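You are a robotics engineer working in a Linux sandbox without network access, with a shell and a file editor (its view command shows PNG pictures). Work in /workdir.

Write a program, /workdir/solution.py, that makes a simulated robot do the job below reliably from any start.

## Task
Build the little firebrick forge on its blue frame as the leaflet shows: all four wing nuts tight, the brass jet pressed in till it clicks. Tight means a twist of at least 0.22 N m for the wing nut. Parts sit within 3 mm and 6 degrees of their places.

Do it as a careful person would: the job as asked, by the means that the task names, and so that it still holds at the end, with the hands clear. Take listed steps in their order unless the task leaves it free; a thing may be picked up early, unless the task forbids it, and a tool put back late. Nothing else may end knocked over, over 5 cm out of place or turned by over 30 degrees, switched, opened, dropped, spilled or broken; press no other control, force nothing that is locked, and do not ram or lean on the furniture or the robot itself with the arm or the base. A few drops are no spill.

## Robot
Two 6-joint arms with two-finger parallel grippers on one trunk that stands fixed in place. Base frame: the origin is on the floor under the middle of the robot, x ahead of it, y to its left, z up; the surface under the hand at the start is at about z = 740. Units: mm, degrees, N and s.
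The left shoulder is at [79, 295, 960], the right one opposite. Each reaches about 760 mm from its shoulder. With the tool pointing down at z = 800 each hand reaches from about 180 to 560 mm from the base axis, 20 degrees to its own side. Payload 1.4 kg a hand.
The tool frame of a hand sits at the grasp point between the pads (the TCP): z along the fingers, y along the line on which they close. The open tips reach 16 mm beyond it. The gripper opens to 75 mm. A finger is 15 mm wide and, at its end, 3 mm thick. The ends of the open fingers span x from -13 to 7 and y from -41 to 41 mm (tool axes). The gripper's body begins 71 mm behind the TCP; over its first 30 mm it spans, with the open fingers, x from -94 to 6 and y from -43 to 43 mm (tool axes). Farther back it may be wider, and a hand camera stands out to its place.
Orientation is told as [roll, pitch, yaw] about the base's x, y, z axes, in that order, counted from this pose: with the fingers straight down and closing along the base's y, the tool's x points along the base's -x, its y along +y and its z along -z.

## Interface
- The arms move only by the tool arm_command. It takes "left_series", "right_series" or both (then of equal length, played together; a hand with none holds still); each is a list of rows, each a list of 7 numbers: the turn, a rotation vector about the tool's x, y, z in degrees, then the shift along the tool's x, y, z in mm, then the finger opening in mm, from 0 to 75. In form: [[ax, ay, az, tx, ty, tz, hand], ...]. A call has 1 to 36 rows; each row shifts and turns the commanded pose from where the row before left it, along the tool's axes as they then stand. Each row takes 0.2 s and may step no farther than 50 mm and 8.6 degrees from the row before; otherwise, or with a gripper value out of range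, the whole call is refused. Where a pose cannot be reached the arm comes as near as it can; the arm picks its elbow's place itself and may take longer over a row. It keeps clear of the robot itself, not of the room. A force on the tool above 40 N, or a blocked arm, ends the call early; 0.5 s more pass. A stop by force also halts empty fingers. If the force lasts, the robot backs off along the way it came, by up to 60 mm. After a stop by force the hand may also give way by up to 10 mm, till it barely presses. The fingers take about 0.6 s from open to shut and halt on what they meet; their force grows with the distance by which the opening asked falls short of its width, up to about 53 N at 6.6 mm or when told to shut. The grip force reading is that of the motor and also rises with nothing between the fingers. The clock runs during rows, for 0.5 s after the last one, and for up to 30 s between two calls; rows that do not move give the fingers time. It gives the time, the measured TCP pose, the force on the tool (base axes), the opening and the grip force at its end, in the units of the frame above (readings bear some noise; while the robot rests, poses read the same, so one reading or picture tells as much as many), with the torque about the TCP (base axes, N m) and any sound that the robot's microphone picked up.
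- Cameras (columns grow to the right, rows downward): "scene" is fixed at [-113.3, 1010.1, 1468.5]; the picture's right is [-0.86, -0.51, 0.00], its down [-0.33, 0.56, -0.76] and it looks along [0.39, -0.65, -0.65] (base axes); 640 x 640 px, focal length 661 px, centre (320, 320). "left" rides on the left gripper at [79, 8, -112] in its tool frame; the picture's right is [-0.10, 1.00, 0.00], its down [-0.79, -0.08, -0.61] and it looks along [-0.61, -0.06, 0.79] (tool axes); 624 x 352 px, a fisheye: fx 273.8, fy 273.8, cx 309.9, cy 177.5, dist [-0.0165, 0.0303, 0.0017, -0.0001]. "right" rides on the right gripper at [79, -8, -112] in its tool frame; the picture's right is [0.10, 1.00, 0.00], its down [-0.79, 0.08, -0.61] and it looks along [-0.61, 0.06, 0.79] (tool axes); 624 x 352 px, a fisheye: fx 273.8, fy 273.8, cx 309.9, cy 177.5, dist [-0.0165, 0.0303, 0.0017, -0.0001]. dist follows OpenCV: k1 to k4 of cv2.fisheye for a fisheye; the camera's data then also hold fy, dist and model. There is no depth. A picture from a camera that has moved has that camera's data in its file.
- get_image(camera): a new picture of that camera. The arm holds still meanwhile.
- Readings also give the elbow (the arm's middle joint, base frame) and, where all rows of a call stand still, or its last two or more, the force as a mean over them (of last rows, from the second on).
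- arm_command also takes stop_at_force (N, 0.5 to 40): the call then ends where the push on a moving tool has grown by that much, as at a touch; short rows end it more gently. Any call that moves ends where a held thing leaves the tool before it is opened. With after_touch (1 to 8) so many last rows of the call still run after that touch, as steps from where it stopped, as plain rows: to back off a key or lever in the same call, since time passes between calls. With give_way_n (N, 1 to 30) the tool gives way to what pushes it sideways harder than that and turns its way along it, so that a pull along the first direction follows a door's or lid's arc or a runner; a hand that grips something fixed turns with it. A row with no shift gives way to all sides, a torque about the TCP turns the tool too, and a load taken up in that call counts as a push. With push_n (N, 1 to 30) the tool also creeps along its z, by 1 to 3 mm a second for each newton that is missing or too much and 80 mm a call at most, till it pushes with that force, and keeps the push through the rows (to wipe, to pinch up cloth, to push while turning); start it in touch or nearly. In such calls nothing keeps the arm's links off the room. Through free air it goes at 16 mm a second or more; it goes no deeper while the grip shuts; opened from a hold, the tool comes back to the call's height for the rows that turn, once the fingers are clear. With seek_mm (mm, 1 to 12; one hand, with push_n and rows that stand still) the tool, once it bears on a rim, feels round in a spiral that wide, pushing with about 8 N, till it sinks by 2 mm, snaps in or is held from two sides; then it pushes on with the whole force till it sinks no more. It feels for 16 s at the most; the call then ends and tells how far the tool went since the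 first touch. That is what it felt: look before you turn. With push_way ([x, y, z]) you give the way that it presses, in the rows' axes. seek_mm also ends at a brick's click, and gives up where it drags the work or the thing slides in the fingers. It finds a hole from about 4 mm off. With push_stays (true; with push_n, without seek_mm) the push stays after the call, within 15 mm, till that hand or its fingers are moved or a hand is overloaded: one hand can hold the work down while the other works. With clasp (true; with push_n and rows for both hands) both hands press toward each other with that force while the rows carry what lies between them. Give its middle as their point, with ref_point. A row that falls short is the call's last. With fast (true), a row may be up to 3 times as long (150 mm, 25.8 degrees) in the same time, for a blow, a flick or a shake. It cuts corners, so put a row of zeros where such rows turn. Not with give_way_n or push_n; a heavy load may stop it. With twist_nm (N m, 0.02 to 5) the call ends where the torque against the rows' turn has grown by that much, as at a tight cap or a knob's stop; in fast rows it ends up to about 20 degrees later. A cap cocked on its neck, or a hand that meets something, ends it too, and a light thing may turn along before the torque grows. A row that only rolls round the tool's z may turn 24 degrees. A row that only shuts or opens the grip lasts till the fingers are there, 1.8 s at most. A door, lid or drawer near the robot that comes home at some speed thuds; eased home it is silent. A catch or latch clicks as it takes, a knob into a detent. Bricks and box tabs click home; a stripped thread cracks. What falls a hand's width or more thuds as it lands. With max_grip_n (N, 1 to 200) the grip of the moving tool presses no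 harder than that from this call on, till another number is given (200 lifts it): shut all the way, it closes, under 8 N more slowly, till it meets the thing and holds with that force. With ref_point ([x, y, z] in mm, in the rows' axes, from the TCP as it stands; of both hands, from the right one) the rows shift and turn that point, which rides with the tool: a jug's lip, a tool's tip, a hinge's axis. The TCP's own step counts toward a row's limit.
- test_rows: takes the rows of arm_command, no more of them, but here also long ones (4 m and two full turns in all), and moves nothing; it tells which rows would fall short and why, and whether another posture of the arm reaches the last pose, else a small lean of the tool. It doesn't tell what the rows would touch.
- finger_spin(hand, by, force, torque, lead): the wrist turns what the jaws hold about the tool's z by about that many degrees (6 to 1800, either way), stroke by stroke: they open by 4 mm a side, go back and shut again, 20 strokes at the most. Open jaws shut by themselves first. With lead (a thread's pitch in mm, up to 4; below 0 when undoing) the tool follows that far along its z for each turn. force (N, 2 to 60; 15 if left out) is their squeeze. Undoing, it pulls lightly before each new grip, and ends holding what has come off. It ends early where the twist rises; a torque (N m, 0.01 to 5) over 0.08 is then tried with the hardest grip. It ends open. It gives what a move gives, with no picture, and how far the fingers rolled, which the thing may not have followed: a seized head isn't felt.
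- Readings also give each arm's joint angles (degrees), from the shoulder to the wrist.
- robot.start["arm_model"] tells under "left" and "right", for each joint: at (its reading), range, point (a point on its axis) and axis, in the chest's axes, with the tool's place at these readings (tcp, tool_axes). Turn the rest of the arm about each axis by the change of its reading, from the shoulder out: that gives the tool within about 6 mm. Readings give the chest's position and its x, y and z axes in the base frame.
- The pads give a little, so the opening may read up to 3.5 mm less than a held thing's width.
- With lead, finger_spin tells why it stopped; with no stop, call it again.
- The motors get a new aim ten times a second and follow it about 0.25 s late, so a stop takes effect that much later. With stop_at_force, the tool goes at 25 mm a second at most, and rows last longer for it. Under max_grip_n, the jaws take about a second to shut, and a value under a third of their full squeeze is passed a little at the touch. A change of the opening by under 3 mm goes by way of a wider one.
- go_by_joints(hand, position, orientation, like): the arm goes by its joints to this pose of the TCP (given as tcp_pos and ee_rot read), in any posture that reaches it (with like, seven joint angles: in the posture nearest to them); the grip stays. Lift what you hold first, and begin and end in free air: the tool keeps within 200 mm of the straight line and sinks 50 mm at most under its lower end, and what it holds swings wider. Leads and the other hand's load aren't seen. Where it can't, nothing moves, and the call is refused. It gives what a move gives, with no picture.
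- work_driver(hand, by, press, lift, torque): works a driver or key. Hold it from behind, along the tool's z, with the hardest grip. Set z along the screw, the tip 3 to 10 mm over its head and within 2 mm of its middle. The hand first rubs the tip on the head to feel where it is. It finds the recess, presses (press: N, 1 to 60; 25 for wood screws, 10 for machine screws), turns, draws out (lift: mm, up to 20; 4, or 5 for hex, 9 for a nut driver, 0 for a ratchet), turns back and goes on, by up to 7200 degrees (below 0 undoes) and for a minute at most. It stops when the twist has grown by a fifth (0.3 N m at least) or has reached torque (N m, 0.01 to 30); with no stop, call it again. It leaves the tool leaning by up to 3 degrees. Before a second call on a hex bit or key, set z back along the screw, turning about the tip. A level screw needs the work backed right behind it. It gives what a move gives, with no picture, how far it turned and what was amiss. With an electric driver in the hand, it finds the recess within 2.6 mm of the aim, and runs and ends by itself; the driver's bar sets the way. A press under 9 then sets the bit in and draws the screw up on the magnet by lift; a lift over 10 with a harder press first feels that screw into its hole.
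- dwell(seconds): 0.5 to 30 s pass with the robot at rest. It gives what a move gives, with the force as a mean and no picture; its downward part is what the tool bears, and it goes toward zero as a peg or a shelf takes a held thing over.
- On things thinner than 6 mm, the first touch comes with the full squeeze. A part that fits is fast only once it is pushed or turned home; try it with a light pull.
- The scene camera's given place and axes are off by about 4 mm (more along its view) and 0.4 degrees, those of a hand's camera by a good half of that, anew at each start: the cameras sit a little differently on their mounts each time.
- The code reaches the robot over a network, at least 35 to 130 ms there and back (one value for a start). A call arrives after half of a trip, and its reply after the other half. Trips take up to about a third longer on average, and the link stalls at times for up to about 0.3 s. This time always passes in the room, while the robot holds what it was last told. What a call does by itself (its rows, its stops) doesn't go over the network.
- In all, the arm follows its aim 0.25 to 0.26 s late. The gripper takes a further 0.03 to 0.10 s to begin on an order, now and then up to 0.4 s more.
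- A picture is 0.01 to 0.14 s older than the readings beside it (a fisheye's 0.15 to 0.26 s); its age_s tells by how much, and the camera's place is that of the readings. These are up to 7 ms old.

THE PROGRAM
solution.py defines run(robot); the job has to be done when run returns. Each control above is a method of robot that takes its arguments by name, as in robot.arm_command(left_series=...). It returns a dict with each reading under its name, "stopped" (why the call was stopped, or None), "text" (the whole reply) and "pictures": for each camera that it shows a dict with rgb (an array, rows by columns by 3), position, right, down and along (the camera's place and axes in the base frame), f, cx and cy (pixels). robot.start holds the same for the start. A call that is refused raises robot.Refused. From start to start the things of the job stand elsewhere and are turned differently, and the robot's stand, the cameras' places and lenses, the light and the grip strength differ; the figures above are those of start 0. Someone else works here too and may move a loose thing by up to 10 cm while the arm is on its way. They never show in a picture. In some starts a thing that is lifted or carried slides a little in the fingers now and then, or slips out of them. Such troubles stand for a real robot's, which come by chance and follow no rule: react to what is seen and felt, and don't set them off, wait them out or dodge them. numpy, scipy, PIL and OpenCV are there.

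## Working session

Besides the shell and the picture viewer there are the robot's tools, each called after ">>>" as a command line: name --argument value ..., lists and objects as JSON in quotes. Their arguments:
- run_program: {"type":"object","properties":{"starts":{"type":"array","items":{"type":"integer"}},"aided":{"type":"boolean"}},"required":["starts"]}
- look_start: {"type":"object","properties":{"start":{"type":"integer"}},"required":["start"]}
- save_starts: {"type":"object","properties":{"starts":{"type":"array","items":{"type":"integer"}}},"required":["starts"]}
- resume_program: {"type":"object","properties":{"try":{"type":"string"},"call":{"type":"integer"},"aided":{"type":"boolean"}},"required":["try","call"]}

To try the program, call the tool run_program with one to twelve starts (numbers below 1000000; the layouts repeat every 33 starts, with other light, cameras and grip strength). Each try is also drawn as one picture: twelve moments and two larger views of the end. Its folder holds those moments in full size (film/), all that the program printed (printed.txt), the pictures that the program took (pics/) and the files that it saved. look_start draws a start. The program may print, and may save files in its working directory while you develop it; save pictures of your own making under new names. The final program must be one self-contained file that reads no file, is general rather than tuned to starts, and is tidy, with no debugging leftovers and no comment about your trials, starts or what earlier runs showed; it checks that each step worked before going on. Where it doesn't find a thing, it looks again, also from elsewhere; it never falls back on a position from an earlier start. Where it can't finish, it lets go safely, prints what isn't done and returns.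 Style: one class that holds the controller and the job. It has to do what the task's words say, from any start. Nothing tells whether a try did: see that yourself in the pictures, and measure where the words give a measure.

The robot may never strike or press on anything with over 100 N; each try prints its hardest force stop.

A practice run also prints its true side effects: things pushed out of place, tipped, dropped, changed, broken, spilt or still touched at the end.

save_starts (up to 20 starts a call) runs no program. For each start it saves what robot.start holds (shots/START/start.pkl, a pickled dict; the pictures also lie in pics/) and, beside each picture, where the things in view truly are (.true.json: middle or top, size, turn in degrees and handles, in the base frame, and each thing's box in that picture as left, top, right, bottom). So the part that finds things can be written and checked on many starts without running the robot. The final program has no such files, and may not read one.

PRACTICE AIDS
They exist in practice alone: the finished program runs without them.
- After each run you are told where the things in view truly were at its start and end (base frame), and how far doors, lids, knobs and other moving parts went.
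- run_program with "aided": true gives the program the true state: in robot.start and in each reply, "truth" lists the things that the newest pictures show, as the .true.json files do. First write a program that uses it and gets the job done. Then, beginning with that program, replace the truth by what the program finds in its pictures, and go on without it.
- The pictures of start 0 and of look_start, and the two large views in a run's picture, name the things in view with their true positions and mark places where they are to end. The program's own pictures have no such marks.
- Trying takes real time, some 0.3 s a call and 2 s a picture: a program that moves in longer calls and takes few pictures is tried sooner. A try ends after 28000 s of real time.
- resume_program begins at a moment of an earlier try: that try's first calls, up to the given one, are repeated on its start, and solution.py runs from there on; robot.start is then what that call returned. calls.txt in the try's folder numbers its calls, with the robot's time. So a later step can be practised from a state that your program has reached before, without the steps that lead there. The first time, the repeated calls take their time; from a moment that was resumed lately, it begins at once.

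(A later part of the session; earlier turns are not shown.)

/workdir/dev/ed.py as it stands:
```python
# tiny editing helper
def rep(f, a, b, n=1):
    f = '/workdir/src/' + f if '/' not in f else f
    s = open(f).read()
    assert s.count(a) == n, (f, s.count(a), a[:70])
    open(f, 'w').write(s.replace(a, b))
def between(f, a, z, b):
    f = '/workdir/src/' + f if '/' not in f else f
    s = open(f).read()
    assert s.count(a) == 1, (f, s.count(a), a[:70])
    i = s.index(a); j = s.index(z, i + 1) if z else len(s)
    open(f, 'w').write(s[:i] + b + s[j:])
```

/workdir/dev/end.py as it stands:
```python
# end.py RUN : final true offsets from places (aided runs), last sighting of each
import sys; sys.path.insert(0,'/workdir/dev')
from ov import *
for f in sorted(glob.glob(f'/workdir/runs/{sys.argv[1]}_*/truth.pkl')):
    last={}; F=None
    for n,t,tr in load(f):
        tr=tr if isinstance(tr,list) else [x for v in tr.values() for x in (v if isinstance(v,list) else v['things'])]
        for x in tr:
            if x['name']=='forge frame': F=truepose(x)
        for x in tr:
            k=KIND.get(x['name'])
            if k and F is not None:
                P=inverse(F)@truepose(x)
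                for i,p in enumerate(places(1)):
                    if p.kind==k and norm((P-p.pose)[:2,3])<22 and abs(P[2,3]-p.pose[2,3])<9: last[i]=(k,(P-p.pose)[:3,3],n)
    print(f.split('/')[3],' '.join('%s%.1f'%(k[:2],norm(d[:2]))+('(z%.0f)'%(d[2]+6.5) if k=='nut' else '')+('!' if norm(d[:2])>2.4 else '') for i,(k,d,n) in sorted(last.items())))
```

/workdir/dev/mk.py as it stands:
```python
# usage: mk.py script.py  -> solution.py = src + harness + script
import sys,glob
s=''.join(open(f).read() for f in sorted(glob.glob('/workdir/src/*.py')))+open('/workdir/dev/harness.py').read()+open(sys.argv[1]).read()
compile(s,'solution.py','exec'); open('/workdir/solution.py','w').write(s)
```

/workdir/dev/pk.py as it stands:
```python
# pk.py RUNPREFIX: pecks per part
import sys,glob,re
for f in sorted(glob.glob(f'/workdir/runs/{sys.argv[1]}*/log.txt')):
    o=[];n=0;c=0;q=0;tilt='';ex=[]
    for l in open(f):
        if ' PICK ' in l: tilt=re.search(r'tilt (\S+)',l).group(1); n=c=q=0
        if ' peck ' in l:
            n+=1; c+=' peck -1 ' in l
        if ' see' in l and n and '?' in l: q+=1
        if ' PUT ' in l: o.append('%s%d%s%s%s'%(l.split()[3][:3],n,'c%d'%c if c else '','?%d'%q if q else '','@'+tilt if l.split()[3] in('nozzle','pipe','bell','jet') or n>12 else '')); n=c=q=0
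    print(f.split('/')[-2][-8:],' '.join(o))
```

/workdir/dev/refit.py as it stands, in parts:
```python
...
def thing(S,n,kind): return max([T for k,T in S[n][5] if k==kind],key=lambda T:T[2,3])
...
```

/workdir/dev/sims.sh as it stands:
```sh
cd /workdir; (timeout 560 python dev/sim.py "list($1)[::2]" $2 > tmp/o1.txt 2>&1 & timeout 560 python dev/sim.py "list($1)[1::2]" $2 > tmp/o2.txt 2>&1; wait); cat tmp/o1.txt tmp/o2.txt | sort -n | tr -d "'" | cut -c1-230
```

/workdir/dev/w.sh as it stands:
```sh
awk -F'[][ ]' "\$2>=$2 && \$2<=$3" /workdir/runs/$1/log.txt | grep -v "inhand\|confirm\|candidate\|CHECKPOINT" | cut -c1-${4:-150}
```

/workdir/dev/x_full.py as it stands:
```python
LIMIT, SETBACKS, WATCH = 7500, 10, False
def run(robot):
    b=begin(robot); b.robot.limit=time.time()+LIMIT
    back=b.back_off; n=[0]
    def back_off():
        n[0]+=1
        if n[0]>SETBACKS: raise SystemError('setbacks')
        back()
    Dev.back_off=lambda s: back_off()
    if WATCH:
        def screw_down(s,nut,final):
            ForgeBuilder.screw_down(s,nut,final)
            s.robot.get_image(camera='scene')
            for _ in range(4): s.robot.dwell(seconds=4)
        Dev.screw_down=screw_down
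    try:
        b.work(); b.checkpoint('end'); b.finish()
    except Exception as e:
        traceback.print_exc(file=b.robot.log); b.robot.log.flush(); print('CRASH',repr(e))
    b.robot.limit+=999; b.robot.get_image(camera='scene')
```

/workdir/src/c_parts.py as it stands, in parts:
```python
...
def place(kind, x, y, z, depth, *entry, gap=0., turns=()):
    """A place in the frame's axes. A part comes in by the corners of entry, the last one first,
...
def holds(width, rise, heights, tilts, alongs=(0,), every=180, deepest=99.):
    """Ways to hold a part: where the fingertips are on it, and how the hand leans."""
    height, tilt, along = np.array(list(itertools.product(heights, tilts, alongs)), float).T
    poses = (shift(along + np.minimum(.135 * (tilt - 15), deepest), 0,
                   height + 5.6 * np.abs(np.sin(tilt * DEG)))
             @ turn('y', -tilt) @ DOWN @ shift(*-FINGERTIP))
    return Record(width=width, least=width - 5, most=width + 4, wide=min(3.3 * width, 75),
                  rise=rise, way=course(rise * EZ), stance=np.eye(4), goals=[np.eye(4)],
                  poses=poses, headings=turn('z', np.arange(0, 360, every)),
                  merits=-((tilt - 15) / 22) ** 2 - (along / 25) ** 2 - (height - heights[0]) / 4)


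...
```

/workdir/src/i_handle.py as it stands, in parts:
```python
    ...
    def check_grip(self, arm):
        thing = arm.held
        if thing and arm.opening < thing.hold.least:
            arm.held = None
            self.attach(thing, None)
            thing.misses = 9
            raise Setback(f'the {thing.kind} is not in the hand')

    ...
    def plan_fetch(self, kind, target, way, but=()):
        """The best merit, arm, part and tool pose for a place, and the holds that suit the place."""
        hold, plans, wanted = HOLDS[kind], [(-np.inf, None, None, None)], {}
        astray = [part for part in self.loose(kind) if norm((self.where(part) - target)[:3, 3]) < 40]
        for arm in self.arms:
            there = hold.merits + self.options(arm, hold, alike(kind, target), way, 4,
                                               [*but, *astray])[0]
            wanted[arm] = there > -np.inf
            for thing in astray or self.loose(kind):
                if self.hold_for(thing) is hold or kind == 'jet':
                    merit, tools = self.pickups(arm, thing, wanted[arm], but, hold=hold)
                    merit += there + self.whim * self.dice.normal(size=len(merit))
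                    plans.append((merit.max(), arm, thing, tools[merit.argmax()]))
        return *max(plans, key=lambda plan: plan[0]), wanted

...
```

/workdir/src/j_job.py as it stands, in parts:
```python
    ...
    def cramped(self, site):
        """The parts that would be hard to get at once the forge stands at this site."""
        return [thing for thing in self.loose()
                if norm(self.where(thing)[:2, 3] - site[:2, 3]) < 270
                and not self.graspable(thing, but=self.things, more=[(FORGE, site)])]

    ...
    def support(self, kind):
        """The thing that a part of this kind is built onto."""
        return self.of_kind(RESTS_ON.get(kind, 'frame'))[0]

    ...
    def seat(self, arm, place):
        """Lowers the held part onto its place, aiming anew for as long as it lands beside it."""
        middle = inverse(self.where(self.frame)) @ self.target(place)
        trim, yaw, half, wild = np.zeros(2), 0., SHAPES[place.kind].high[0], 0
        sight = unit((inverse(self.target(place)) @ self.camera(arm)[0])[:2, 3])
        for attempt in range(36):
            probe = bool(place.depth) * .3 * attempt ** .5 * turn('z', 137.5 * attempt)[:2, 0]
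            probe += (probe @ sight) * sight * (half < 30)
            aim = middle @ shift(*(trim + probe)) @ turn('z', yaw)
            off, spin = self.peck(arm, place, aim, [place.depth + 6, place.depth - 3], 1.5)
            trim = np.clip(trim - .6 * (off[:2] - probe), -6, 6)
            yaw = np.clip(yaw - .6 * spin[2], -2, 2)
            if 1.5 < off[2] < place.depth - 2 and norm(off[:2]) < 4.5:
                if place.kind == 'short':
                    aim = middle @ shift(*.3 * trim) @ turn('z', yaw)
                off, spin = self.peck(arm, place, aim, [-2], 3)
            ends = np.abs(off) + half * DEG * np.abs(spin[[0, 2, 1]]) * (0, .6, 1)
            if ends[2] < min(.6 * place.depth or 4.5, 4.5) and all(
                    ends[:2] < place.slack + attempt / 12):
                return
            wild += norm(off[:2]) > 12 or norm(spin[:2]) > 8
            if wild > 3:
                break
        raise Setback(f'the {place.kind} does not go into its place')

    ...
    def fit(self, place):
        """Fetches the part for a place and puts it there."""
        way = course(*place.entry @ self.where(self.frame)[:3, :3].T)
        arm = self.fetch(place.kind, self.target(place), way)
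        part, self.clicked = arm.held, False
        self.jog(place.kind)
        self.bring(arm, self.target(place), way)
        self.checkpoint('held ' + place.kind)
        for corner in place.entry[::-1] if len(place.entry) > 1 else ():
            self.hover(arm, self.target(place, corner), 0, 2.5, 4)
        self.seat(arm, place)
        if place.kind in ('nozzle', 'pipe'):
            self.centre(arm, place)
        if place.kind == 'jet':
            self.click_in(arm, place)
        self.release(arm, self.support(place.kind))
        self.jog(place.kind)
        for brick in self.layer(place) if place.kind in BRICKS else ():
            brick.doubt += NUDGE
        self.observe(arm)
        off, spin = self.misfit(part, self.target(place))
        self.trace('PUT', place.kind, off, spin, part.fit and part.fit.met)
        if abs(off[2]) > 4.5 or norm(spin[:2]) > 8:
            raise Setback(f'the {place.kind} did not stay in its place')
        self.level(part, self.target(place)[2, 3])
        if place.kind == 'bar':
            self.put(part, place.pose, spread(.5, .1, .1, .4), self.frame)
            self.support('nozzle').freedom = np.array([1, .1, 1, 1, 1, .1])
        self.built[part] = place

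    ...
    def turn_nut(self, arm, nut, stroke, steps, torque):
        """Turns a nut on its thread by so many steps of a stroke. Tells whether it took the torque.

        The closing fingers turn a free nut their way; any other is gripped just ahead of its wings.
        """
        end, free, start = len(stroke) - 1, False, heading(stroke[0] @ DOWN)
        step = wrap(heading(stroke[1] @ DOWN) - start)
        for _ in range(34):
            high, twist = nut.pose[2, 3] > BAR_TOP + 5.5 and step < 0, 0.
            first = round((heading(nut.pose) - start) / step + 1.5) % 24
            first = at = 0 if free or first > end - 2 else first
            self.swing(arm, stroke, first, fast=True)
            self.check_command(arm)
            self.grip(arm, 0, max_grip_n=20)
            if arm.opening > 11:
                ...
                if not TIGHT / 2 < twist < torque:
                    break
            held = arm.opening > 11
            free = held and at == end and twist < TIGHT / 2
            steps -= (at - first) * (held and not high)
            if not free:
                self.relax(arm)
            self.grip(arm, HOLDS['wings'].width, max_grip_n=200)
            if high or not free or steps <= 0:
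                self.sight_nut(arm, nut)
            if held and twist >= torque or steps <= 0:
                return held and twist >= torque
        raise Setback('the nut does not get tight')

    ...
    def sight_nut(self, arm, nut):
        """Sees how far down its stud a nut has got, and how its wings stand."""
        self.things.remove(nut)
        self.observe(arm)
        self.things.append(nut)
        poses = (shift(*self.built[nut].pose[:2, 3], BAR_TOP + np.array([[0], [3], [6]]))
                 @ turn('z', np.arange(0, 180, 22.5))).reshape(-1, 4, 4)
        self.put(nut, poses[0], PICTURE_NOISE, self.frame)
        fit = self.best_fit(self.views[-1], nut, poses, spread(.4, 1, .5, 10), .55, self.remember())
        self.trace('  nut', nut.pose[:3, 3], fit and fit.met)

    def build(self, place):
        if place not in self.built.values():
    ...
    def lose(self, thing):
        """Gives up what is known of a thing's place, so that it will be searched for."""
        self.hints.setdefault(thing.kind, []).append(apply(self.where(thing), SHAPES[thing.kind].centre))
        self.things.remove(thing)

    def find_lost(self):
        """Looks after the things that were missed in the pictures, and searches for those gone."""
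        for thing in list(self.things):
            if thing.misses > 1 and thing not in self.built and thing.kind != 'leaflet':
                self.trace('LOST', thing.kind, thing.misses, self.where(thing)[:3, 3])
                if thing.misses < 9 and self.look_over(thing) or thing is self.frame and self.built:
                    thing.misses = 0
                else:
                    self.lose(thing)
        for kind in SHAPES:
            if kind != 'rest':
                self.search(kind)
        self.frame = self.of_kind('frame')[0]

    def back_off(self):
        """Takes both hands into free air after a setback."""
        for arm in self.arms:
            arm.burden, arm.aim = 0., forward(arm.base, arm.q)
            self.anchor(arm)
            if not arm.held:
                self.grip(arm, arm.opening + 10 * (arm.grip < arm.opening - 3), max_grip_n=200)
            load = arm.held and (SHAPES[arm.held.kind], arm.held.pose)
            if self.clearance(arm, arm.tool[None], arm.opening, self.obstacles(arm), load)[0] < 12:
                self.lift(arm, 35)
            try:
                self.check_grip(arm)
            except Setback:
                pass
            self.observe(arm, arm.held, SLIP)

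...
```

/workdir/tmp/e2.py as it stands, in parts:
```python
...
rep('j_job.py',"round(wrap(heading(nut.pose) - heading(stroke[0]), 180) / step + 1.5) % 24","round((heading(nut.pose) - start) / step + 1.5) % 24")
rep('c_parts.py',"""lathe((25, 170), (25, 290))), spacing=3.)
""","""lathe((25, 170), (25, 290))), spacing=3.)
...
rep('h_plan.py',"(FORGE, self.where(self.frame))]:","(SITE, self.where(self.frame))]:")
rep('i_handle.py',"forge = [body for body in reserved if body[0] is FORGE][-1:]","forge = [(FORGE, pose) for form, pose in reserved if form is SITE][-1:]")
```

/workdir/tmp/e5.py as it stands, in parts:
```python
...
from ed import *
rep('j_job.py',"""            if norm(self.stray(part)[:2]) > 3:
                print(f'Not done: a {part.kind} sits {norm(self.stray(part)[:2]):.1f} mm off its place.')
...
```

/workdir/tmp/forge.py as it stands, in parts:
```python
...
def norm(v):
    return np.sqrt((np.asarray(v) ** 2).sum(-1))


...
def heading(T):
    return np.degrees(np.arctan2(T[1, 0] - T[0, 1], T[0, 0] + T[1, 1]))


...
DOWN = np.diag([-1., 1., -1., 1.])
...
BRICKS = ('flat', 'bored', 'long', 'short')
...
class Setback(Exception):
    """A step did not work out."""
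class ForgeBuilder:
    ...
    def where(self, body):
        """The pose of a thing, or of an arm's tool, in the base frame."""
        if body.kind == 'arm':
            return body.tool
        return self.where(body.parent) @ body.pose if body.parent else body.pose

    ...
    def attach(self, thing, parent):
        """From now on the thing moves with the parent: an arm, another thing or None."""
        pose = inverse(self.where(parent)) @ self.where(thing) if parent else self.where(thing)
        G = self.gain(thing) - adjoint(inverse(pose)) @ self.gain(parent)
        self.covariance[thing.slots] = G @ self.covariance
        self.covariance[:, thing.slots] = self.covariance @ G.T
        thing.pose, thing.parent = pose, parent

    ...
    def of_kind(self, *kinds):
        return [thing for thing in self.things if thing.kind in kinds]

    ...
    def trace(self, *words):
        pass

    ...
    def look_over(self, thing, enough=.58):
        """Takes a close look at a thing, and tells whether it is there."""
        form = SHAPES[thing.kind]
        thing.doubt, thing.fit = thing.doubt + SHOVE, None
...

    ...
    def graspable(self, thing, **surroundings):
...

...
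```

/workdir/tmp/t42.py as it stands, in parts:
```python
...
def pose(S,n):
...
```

```bash
cd /workdir; cat > tmp/e6.py <<'E'
import sys; sys.path.insert(0,'/workdir/dev')
from ed import *
rep('i_handle.py',"""            self.attach(thing, None)
            thing.misses = 9
""","""            self.attach(thing, None)
            self.lose(thing)
""")
rep('j_job.py',"""                if thing.misses < 9 and self.look_over(thing) or thing is self.frame and self.built:
""","""                if self.look_over(thing) or thing is self.frame and self.built:
""")
rep('j_job.py',"""                if norm(self.where(thing)[:2, 3] - site[:2, 3]) < 270
                and not self.graspable(""","""                if abs(self.where(thing)[1, 3] - site[1, 3]) < 300
                and not self.graspable(""")
rep('c_parts.py',"""                  poses=poses, headings=turn""","""                  poses=poses, tilts=tilt, headings=turn""")
rep('i_handle.py',"""            wanted[arm] = there > -np.inf
""","""            if kind == 'nut' and self.whim < 2:     # seen from the side, its distance is in doubt
                there[hold.tilts > 40] = -np.inf
            wanted[arm] = there > -np.inf
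""")
rep('j_job.py',"""            probe += (probe @ sight) * sight * (half < 30)
""","""            probe += 1.5 * (probe @ sight) * sight * (half < 30)
""")
rep('j_job.py',"""            if ends[2] < min(.6 * place.depth or 4.5, 4.5) and all(
                    ends[:2] < place.slack + attempt / 12):
                return
""","""            near = (norm(off[:2]) < 4.5 if place.kind in ('nut', 'jet')
                    else all(ends[:2] < place.slack + attempt / 12))
            if self.clicked or near and ends[2] < min(.6 * place.depth or 4.5, 4.5):
                return
""")
rep('j_job.py',"""        end, free, start = len(stroke) - 1, False, heading(stroke[0] @ DOWN)
""","""        end, free, misses, start = len(stroke) - 1, False, 0, heading(stroke[0] @ DOWN)
""")
rep('j_job.py',"""            if high or not free or steps <= 0:
                self.sight_nut(arm, nut)
""","""            seen = (high or not free or steps <= 0) and self.sight_nut(arm, nut)
            misses = 0 if held else misses + (not seen)
            if misses > 3:
                self.built.pop(nut).done = False
                self.lose(nut)
                raise Setback('the nut is not on its stud')
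""")
rep('j_job.py',"""        self.trace('  nut', nut.pose[:3, 3], fit and fit.met)
""","""        self.trace('  nut', nut.pose[:3, 3], fit and fit.met)
        return fit
""")
rep('j_job.py',"""        \"\"\"Sees how far down its stud a nut has got, and how its wings stand.\"\"\"
""","""        \"\"\"Sees how far down its stud a nut has got, and how its wings stand. Gives the fit.\"\"\"
""")
E
python tmp/e6.py; grep -n "misses" src/*.py | cut -c1-150; grep -h "  nut \[" runs/050_start{203,198,195,196,191}/log.txt | awk '{print $NF}' | sort | uniq -c | tr '\n' ' '; echo; grep -h "PUT nut" runs/0{49,50}_*/log.txt | awk '{print $NF}' | sort | uniq -c | tr '\n' ' '
```

```text
src/d_pictures.py:128:            misses = offsets - ((tries - step) @ gain.T)[..., None]
src/d_pictures.py:129:            chance = worth * np.exp(-.5 * (misses / width) ** 2)
src/e_filter.py:166:        thing.pose, thing.parent, thing.misses = pose, parent, 0
src/f_find.py:57:                thing.misses = 0 if fit.good else thing.misses + (fit.filled < .6)
src/i_handle.py:17:            thing.misses += 2
src/j_job.py:41:                self.frame.misses += 2
src/j_job.py:62:            self.frame.misses += 2
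src/j_job.py:64:        if self.frame.misses > 1 or norm(self.misfit(self.frame, site)[0]) > 20:
src/j_job.py:307:        end, free, misses, start = len(stroke) - 1, False, 0, heading(stroke[0] @ DOWN)
src/j_job.py:334:            misses = 0 if held else misses + (not seen)
src/j_job.py:335:            if misses > 3:
src/j_job.py:395:            if thing.misses > 1 and thing not in self.built and thing.kind != 'leaflet':
src/j_job.py:396:                self.trace('LOST', thing.kind, thing.misses, self.where(thing)[:3, 3])
src/j_job.py:398:                    thing.misses = 0
src/j_job.py:476:            self.trace('END', part.kind, self.stray(part), lean(self.where(part)), part.misses)
      1 0.67       1 0.68       5 0.69       7 0.70       9 0.71       6 0.72       4 0.73      10 0.74      12 0.75      19 0.76      27 0.77      13 0.78      17 0.79      14 0.80       9 0.81       2 0.82       5 0.83       2 0.85 
      1 0.47       1 0.68       2 0.71       1 0.74       5 0.76       3 0.77       9 0.78       8 0.79       6 0.80      13 0.81       6 0.82       4 0.83       1 0.84 
```

```bash
cd /workdir; cat > tmp/e7.py <<'E'
import sys; sys.path.insert(0,'/workdir/dev')
from ed import *
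rep('j_job.py',"""            self.support('nozzle').freedom = np.array([1, .1, 1, 1, 1, .1])
""","""            for brick in self.of_kind(*BRICKS):
                brick.freedom = np.maximum([brick.kind == 'bored', brick.kind == 'short', 0, 0, 0, 0], .1)
""")
E
python tmp/e7.py; grep -h "  nut \[" runs/050_start205/log.txt | awk '{print $NF}' | sort | uniq -c | tr '\n' ' '; time sh dev/sims.sh '[7,26,2,24,21,0]' 2>&1 | cut -c1-230
```

```text
    245 None 0 [429.  38.] -90 19 ok parks [long, long, jet, nut, short, nut, jet] turn [19/30, 23/22, 19/30, 23/22, 25/14, 25/14, 25/14, 25/14] push [28, 46, 19, 28, 1, 10, 10, 10, 10] 42s
2 [438.  38.] -90 19 ok parks [long, long, nut, nut] turn [19/30, 21/22, 19/30, 21/22, 25/14, 25/14, 25/14, 25/14] push [28, 46, 1, 28, 1, 10, 10, 10, 10] 40s
7 [438.  28.] -90 19 ok parks [nut, bar, long, nut, nut, nut] turn [17/22, 21/22, 17/22, 21/22, 25/14, 25/14, 25/14, 25/14] push [28, 46, 1, 37, 1, 10, 10, 10, 10] 41s
21 [429.  58.] -90 19 ok parks [long, short, nut, bar, bar] turn [17/30, 25/14, 17/30, 25/14, 25/14, 25/14, 25/14, 25/14] push [28, 37, 10, 28, 1, 10, 10, 10, 10] 45s
24 [438.   7.] -90 19 ok parks [bar, bar, short] turn [19/30, 19/30, 19/30, 19/30, 25/14, 25/14, 25/14, 25/14] push [28, 46, 1, 37, 1, 19, 10, 10, 10] 36s
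26 [416.  19.] -90 19 ok parks [long, nozzle, nut, nut, short] turn [21/22, 23/14, 21/22, 23/14, 25/14, 25/14, 25/14, 25/14] push [28, 28, 1, 46, 19, 10, 10, 10, 10] 43s
real	2m6.542s
user	4m5.883s
sys	0m0.554s
```

```bash
cd /workdir; for r in 050_start205 050_start195; do echo "== $r"; grep "SETBACK\|LOST\|FOUND\|PUT short\|stop " runs/$r/log.txt | grep -v "the twist\|torque\|not get tight" | cut -c1-130 | head -16; done; sh dev/w.sh 050_start205 285 303 150 | grep peck | cut -c1-110; python dev/pk.py 050
```

```text
== 050_start205
[59 107] SETBACK part 1, flat the flat is not where it was
[92 152] SETBACK part 2, flat the flat is not where it was
[119 187] LOST flat 2 [472.3 376.7 740. ]
[127 207] FOUND flat [500.2 324.6 740. ] 0.03 0.77 4
[295 415] PUT short [-2.   0.3  0.2] [-0.2  1.3  0.9] 0.82
[295 415] SETBACK part 6, short the short brick has to be set again
[312 439] stop stopped in row 3 (left hand): the held thing left the tool; the commanded pose is now the measured one
[313 439] SETBACK part 6, short the short is not in the hand
[320 444] LOST short 11 [484.4  29.9 867.5]
[324 450] FOUND short [483.5  31.4 792. ] 0.01 0.82 16
[345 490] PUT short [1.3 0.1 0.2] [-0.3 -0.5 -0.2] 0.79
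[593 805] stop stopped in row 1 (right hand): the held thing left the tool; the commanded pose is now the measured one
    if n[0]>SETBACKS: raise SystemError('setbacks')
== 050_start195
[151 267] stop stopped in row 6 (left hand): the held thing left the tool; the commanded pose is now the measured one
[152 268] SETBACK part 2, flat the flat is not in the hand
[161 275] SETBACK part 2, flat the flat is not where it was
[176 297] FOUND flat [549.  404.2 737.1] 0.93 0.71 10
[314 492] PUT short [ 1.1  0.4 -0.1] [-0.4 -0.6 -1.3] 0.79
[652 1126] stop stopped in row 1 (left hand): the held thing left the tool; the commanded pose is now the measured one
[754 1324] SETBACK part 15, nut the nut is not in the hand
[760 1329] stop stopped in row 2 (right hand): the held thing left the tool; the commanded pose is now the measured one
[1035 1882] SETBACK part 19, jet the jet is not where it was
[1041 1886] LOST jet 4 [ 194.3 -126.1  740. ]
[286 403]   peck -2 [-1.2  0.5] -> [-3.   3.   0.5] [ 0.4 -0.2  0.7] [ 0.2  1.6  1.3  0.2 -0.8 -0.1] ray [-0.8
[288 407]   peck 54 [-4.6  1.4] -> [-4.9  3.4 57.4] [0.1 0.9 0.3] [ 0.1  0.2  1.8 -0.9 -0.5 -0.2] ray [-0.8 -0
[290 410]   peck 54 [-0.9 -0.9] -> [ 1.9 -3.4 43.9] [-0.9 -1.2 -0. ] [ 0.2 -0.4  0.3 -0.1 -0.4  0.1] ray [-0.8
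[292 412]   peck -2 [-0.7  0.4] -> [-2.6  0.5  0.1] [-0.3  0.7  0.8] [-0.1  1.4  2.4 -1.3 -0.7 -0. ] ray [-0.8
start191 fla5 fla1 fla2 lon1 lon2 sho2 fla1 bor1 fla1 bar2 bar3 nut5 nut1 nut2
start195 fla6 fla2 fla2 lon2 lon1 sho4 fla2 bor1 fla3 bar3 bar2 nut2 nut1 nut1 nut9 noz3c1@20 pip3c1@28 bel7@28 jet2@28
start196 fla4 fla3 fla2 lon1 lon3 sho5 fla2 bor1 fla1 bar3 bar3 nut2 nut2 nut4 nut11 noz2@60 pip7c5@20 bel6@28 jet9c2@52
start198 fla3 fla1 fla1 lon1 lon1 sho4 fla3 bor1 fla1 bar2 bar5 nut1 nut1 nut3 nut2 noz4c2@44 pip2@20 bel8@28 jet3c1@36
start203 fla1 fla1 fla2 lon2 lon2 sho2 fla1 bor1 fla3 bar2 bar2 nut2 nut2 nut5 nut2 noz4c2@20 pip5c3@20 bel1@52 jet3@36
start205 fla5 fla2 fla2 lon2 lon2 sho10 sho2 fla1 bor1 fla2 bar3 bar2 nut19?1@45
```

```bash
cd /workdir; cat dev/final.py; sed -n 1,170p src/e_filter.py
```

```text
# final.py : solution.py = src without the tracing
import ast,glob,re
s=''.join(open(f).read() for f in sorted(glob.glob('/workdir/src/*.py')))
L=s.split('\n'); drop=set()
for n in ast.walk(ast.parse(s)):
    if isinstance(n,ast.Expr) and isinstance(n.value,ast.Call) and isinstance(n.value.func,ast.Attribute) and n.value.func.attr in('trace','checkpoint'):
        drop|=set(range(n.lineno-1,n.end_lineno))
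    if isinstance(n,ast.FunctionDef) and n.name in('trace','checkpoint'): drop|=set(range(n.lineno-2,n.end_lineno))
s='\n'.join(l for i,l in enumerate(L) if i not in drop and not l.endswith('# dev'))
s+='''

def run(robot):
    builder = ForgeBuilder(robot)
    try:
        builder.work()
    finally:
        builder.finish()
'''
compile(s,'solution.py','exec'); open('/workdir/solution.py','w').write(s)
print(len(s.split('\n')),'lines; long:',[i+1 for i,l in enumerate(s.split('\n')) if len(l)>105], re.findall('trace|checkpoint',s))


# ---------------------------------------------------------------- the robot and its job

# An arm's errors: joint offsets, joint give under load, shift and lean of its foot, shift and
# turn of its camera, and the joints' play at the moment.
OFFSET, GIVE, FOOT, MOUNT, PLAY = (slice(6 * k, 6 * k + 6) for k in range(5))
USUAL_ERRORS = np.r_[0, .5, 0, 0, 0, 0, 0, .04, .03, .48, .97, .9,
                     0, 0, 2, .1 * DEG, -.95 * DEG, 0, np.zeros(12)]
ERROR_SPREAD = np.r_[.45, .45, .55, 2.4, 1.3, 3, 0, .02, .04, .1, .15, .2,
                     3, 3, 3, .15 * DEG, .35 * DEG, 0, 1.6, 1.6, 2.5, [.25 * DEG] * 3,
                     .1, .05, .05, .06, .08, .08]
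ERROR_CAUSES = np.diag(ERROR_SPREAD)
ERROR_CAUSES[[12, 13], [3, 4]] = ERROR_SPREAD[3:5] * (4.2, -1.5)
TRAIL = np.array([.55, 0, 0, .05, .22, .2])     # share of a joint's lag that its link adds


def spread(across, up, tilt, yaw):
    """Covariance of a pose, from its spreads in mm and degrees."""
    return np.diag(np.square([across, across, up, tilt * DEG, tilt * DEG, yaw * DEG]))


PICTURE_NOISE = spread(.08, .08, .04, .04)
SHOVE, NUDGE, WOBBLE = spread(3, .05, .03, 3), spread(1, .02, .01, 1), spread(.6, .1, 1, 1)
SLIP = np.diag(np.square([4, .3, 4, 2 * DEG, 8 * DEG, 2 * DEG]))

# Where the left and the right hand look from: bearing, reach, tilt and roll.
SURVEY = [((0, 215, 0, 0), (0, 215, 0, 0)), ((-50, 250, 0, 0), (-4, 330, 4, -70)),
          ((-38, 410, 11, -20), (-4, 440, 15, -50)), ((-12, 440, 15, 50), (8, 440, 15, 45)),
          ((25, 410, 11, 20), (40, 410, 11, 20)), ((50, 260, 0, 0), (50, 250, 0, 0)),
          ((8, 330, 4, 80), (14, 330, 4, -85))]


class Setback(Exception):
    """A step did not work out."""


class ForgeBuilder:
    """Controls both arms, keeps track of all parts and builds the forge."""

    def __init__(self, robot):
        self.robot = robot
        self.things, self.views, self.built, self.clicked = [], [], {}, False
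        self.surveyed, self.places, self.reviewed, self.hints = False, [], False, {}
        self.dice, self.whim = np.random.default_rng(0), 0.
        self.table = Record(front=300., right=-450., back=850., left=550.)
        kinds = [kind for kind in COUNTS for _ in range(COUNTS[kind])]
        self.kit = [Record(kind=kind, slots=60 + 6 * k + np.arange(6)) for k, kind in enumerate(kinds)]
        self.covariance = np.pad(np.kron(np.eye(2), ERROR_CAUSES @ ERROR_CAUSES.T), (0, 6 * len(kinds)))
        self.arms = []
        for k, hand in enumerate(HANDS):
            points = robot.start['arm_model'][hand]['point']
            base = np.round(robot.start['chest position']) + (*points[0][:2], points[1][2])
            self.arms.append(Record(
                kind='arm', hand=hand, side=1 - 2 * k, base=base, errors=USUAL_ERRORS.copy(),
                slots=np.arange(30) + 30 * k, held=None, q=None, wood=None, burden=0.))
        for arm in self.arms:
            arm.aim = self.read_pose(robot.start, arm)
            arm.grip = min(robot.start[arm.hand + '_opening'], 75)
        self.take_readings(robot.start)

    # ------------------------------------------------------------ the filter

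    @staticmethod
    def read_pose(reply, arm):
        roll, pitch, yaw = reply[arm.hand + '_ee_rot']
        return (shift(*reply[arm.hand + '_tcp_pos'])
                @ turn('z', yaw) @ turn('y', pitch) @ turn('x', roll) @ DOWN)

    def take_readings(self, reply):
        self.reply = reply
        for arm in self.arms:
            s = arm.side
            q = np.delete(reply[arm.hand + '_joint angles'], 2) * (-s, 1, 1, 1, s, s)
            q[4] -= 90 * s
            weights = np.repeat([.03 / .12, .03 / (.06 * DEG)], 3)
            J = jacobian(arm.base, q) * weights[:, None]
            rest = step_between(forward(arm.base, q), self.read_pose(reply, arm)) * weights
            q += np.linalg.solve(J.T @ J + np.eye(6), J.T @ rest)
            if arm.q is not None:
                self.forget_play(arm, np.abs(q - arm.q))
            arm.q, arm.opening = q, reply[arm.hand + '_opening']
            arm.lag = backward(arm.base, arm.aim)[0] - q
            self.refresh(arm)

    def forget_play(self, arm, travel):
        """The farther a joint has moved, the less is known of its play."""
        kept, slots = np.exp(-travel / .3), arm.slots[PLAY]
        arm.errors[PLAY] *= kept
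        self.covariance[slots] *= kept[:, None]
        self.covariance[:, slots] *= kept
        self.covariance[slots, slots] += (1 - kept ** 2) * ERROR_SPREAD[PLAY] ** 2

    @staticmethod
    def load_torques(arm, q):
        centre, weight = FINGERTIP, arm.burden
        if arm.held:
            form = SHAPES[arm.held.kind]
            centre, weight = apply(arm.held.pose, form.centre), form.weight + arm.burden
        return joint_torques(arm.base, q, apply(forward(arm.base, q), centre), -weight * EZ)

    def strain(self, arm):
        """How far the joints trail their command because of friction or of a touch."""
        return arm.lag + self.load_torques(arm, arm.q) / STIFFNESS

    @staticmethod
    def foot(arm):
        return shift(*arm.base) @ motion(arm.errors[FOOT]) @ shift(*-arm.base)

    def refresh(self, arm):
        """Works out where the tool truly is, and how that depends on the arm's errors."""
        load, strain = self.load_torques(arm, arm.q), self.strain(arm)
        touch = (np.clip(strain, -1.5 * FRICTION, 1.5 * FRICTION) - strain) * STIFFNESS
        torques = own_weight_torques(arm.base, arm.q) + load + touch
        q = (arm.q + arm.errors[OFFSET] + arm.errors[GIVE] * torques + arm.errors[PLAY]
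             - TRAIL * np.clip(strain, -FRICTION, FRICTION))
        arm.tool = self.foot(arm) @ forward(arm.base, q)
        J = jacobian(arm.base, q)
        arm.gain = np.hstack([J, J * torques, adjoint(inverse(arm.tool) @ shift(*arm.base)),
                              np.zeros((6, 6)), J])

    def where(self, body):
        """The pose of a thing, or of an arm's tool, in the base frame."""
        if body.kind == 'arm':
            return body.tool
        return self.where(body.parent) @ body.pose if body.parent else body.pose

    def gain(self, body):
        """How a body moves, in its own axes, with each number of the filter."""
        G = np.zeros((6, len(self.covariance)))
        if body is None:
            return G
        G[:, body.slots] = body.gain if body.kind == 'arm' else np.eye(6)
        if body.kind != 'arm':
            G += adjoint(inverse(body.pose)) @ self.gain(body.parent)
        return G

    def camera(self, arm):
        mount = CAMERA[arm.hand] @ motion(arm.errors[MOUNT])
        G = adjoint(inverse(mount)) @ self.gain(arm)
        G[:, arm.slots[MOUNT]] = np.eye(6)
        return arm.tool @ mount, G

    def learn(self, G, information, pull, noise=PICTURE_NOISE):
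        """Takes in a measurement of the motion G x state, given in information form."""
        shared = self.covariance @ G.T
        damping = np.linalg.inv(np.eye(6) + information @ (G @ shared + noise))
        change = shared @ damping @ pull
        self.covariance -= shared @ damping @ information @ shared.T
        self.covariance = (self.covariance + self.covariance.T) / 2
        for arm in self.arms:
            arm.errors += change[arm.slots]
            arm.tool = arm.tool @ motion(arm.gain @ change[arm.slots])
        for thing in self.things:
            thing.pose = thing.pose @ motion(change[thing.slots])

    def add_thing(self, kind, pose, doubt):
        thing = next(thing for thing in self.kit if thing.kind == kind and thing not in self.things)
        thing.fit = None
        self.things.append(thing)
        self.put(thing, pose, doubt)
        return thing

    def put(self, thing, pose, doubt, parent=None):
        """Forgets where a thing was and takes it to be at this pose on its parent."""
        thing.pose, thing.parent, thing.misses = pose, parent, 0
        thing.doubt, thing.freedom = np.zeros((6, 6)), np.ones(6)
        self.covariance[thing.slots] = self.covariance[:, thing.slots] = 0
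        self.unsettle(thing, doubt)
```

```bash
cd /workdir; cat > tmp/e8.py <<'E'
import sys; sys.path.insert(0,'/workdir/dev')
from ed import *
rep('j_job.py',"(arm.grip < arm.opening - 3)","(arm.grip < arm.opening - 1.3)")
E
python tmp/e8.py; sed -i 's/^LIMIT, SETBACKS, WATCH = .*/LIMIT, SETBACKS, WATCH = 6000, 14, False/' dev/x_full.py; python dev/final.py; rm -rf src_bak_051; cp -r src src_bak_051; python dev/mk.py dev/x_full.py
```

```text
2664 lines; long: [2375, 2432] []
```

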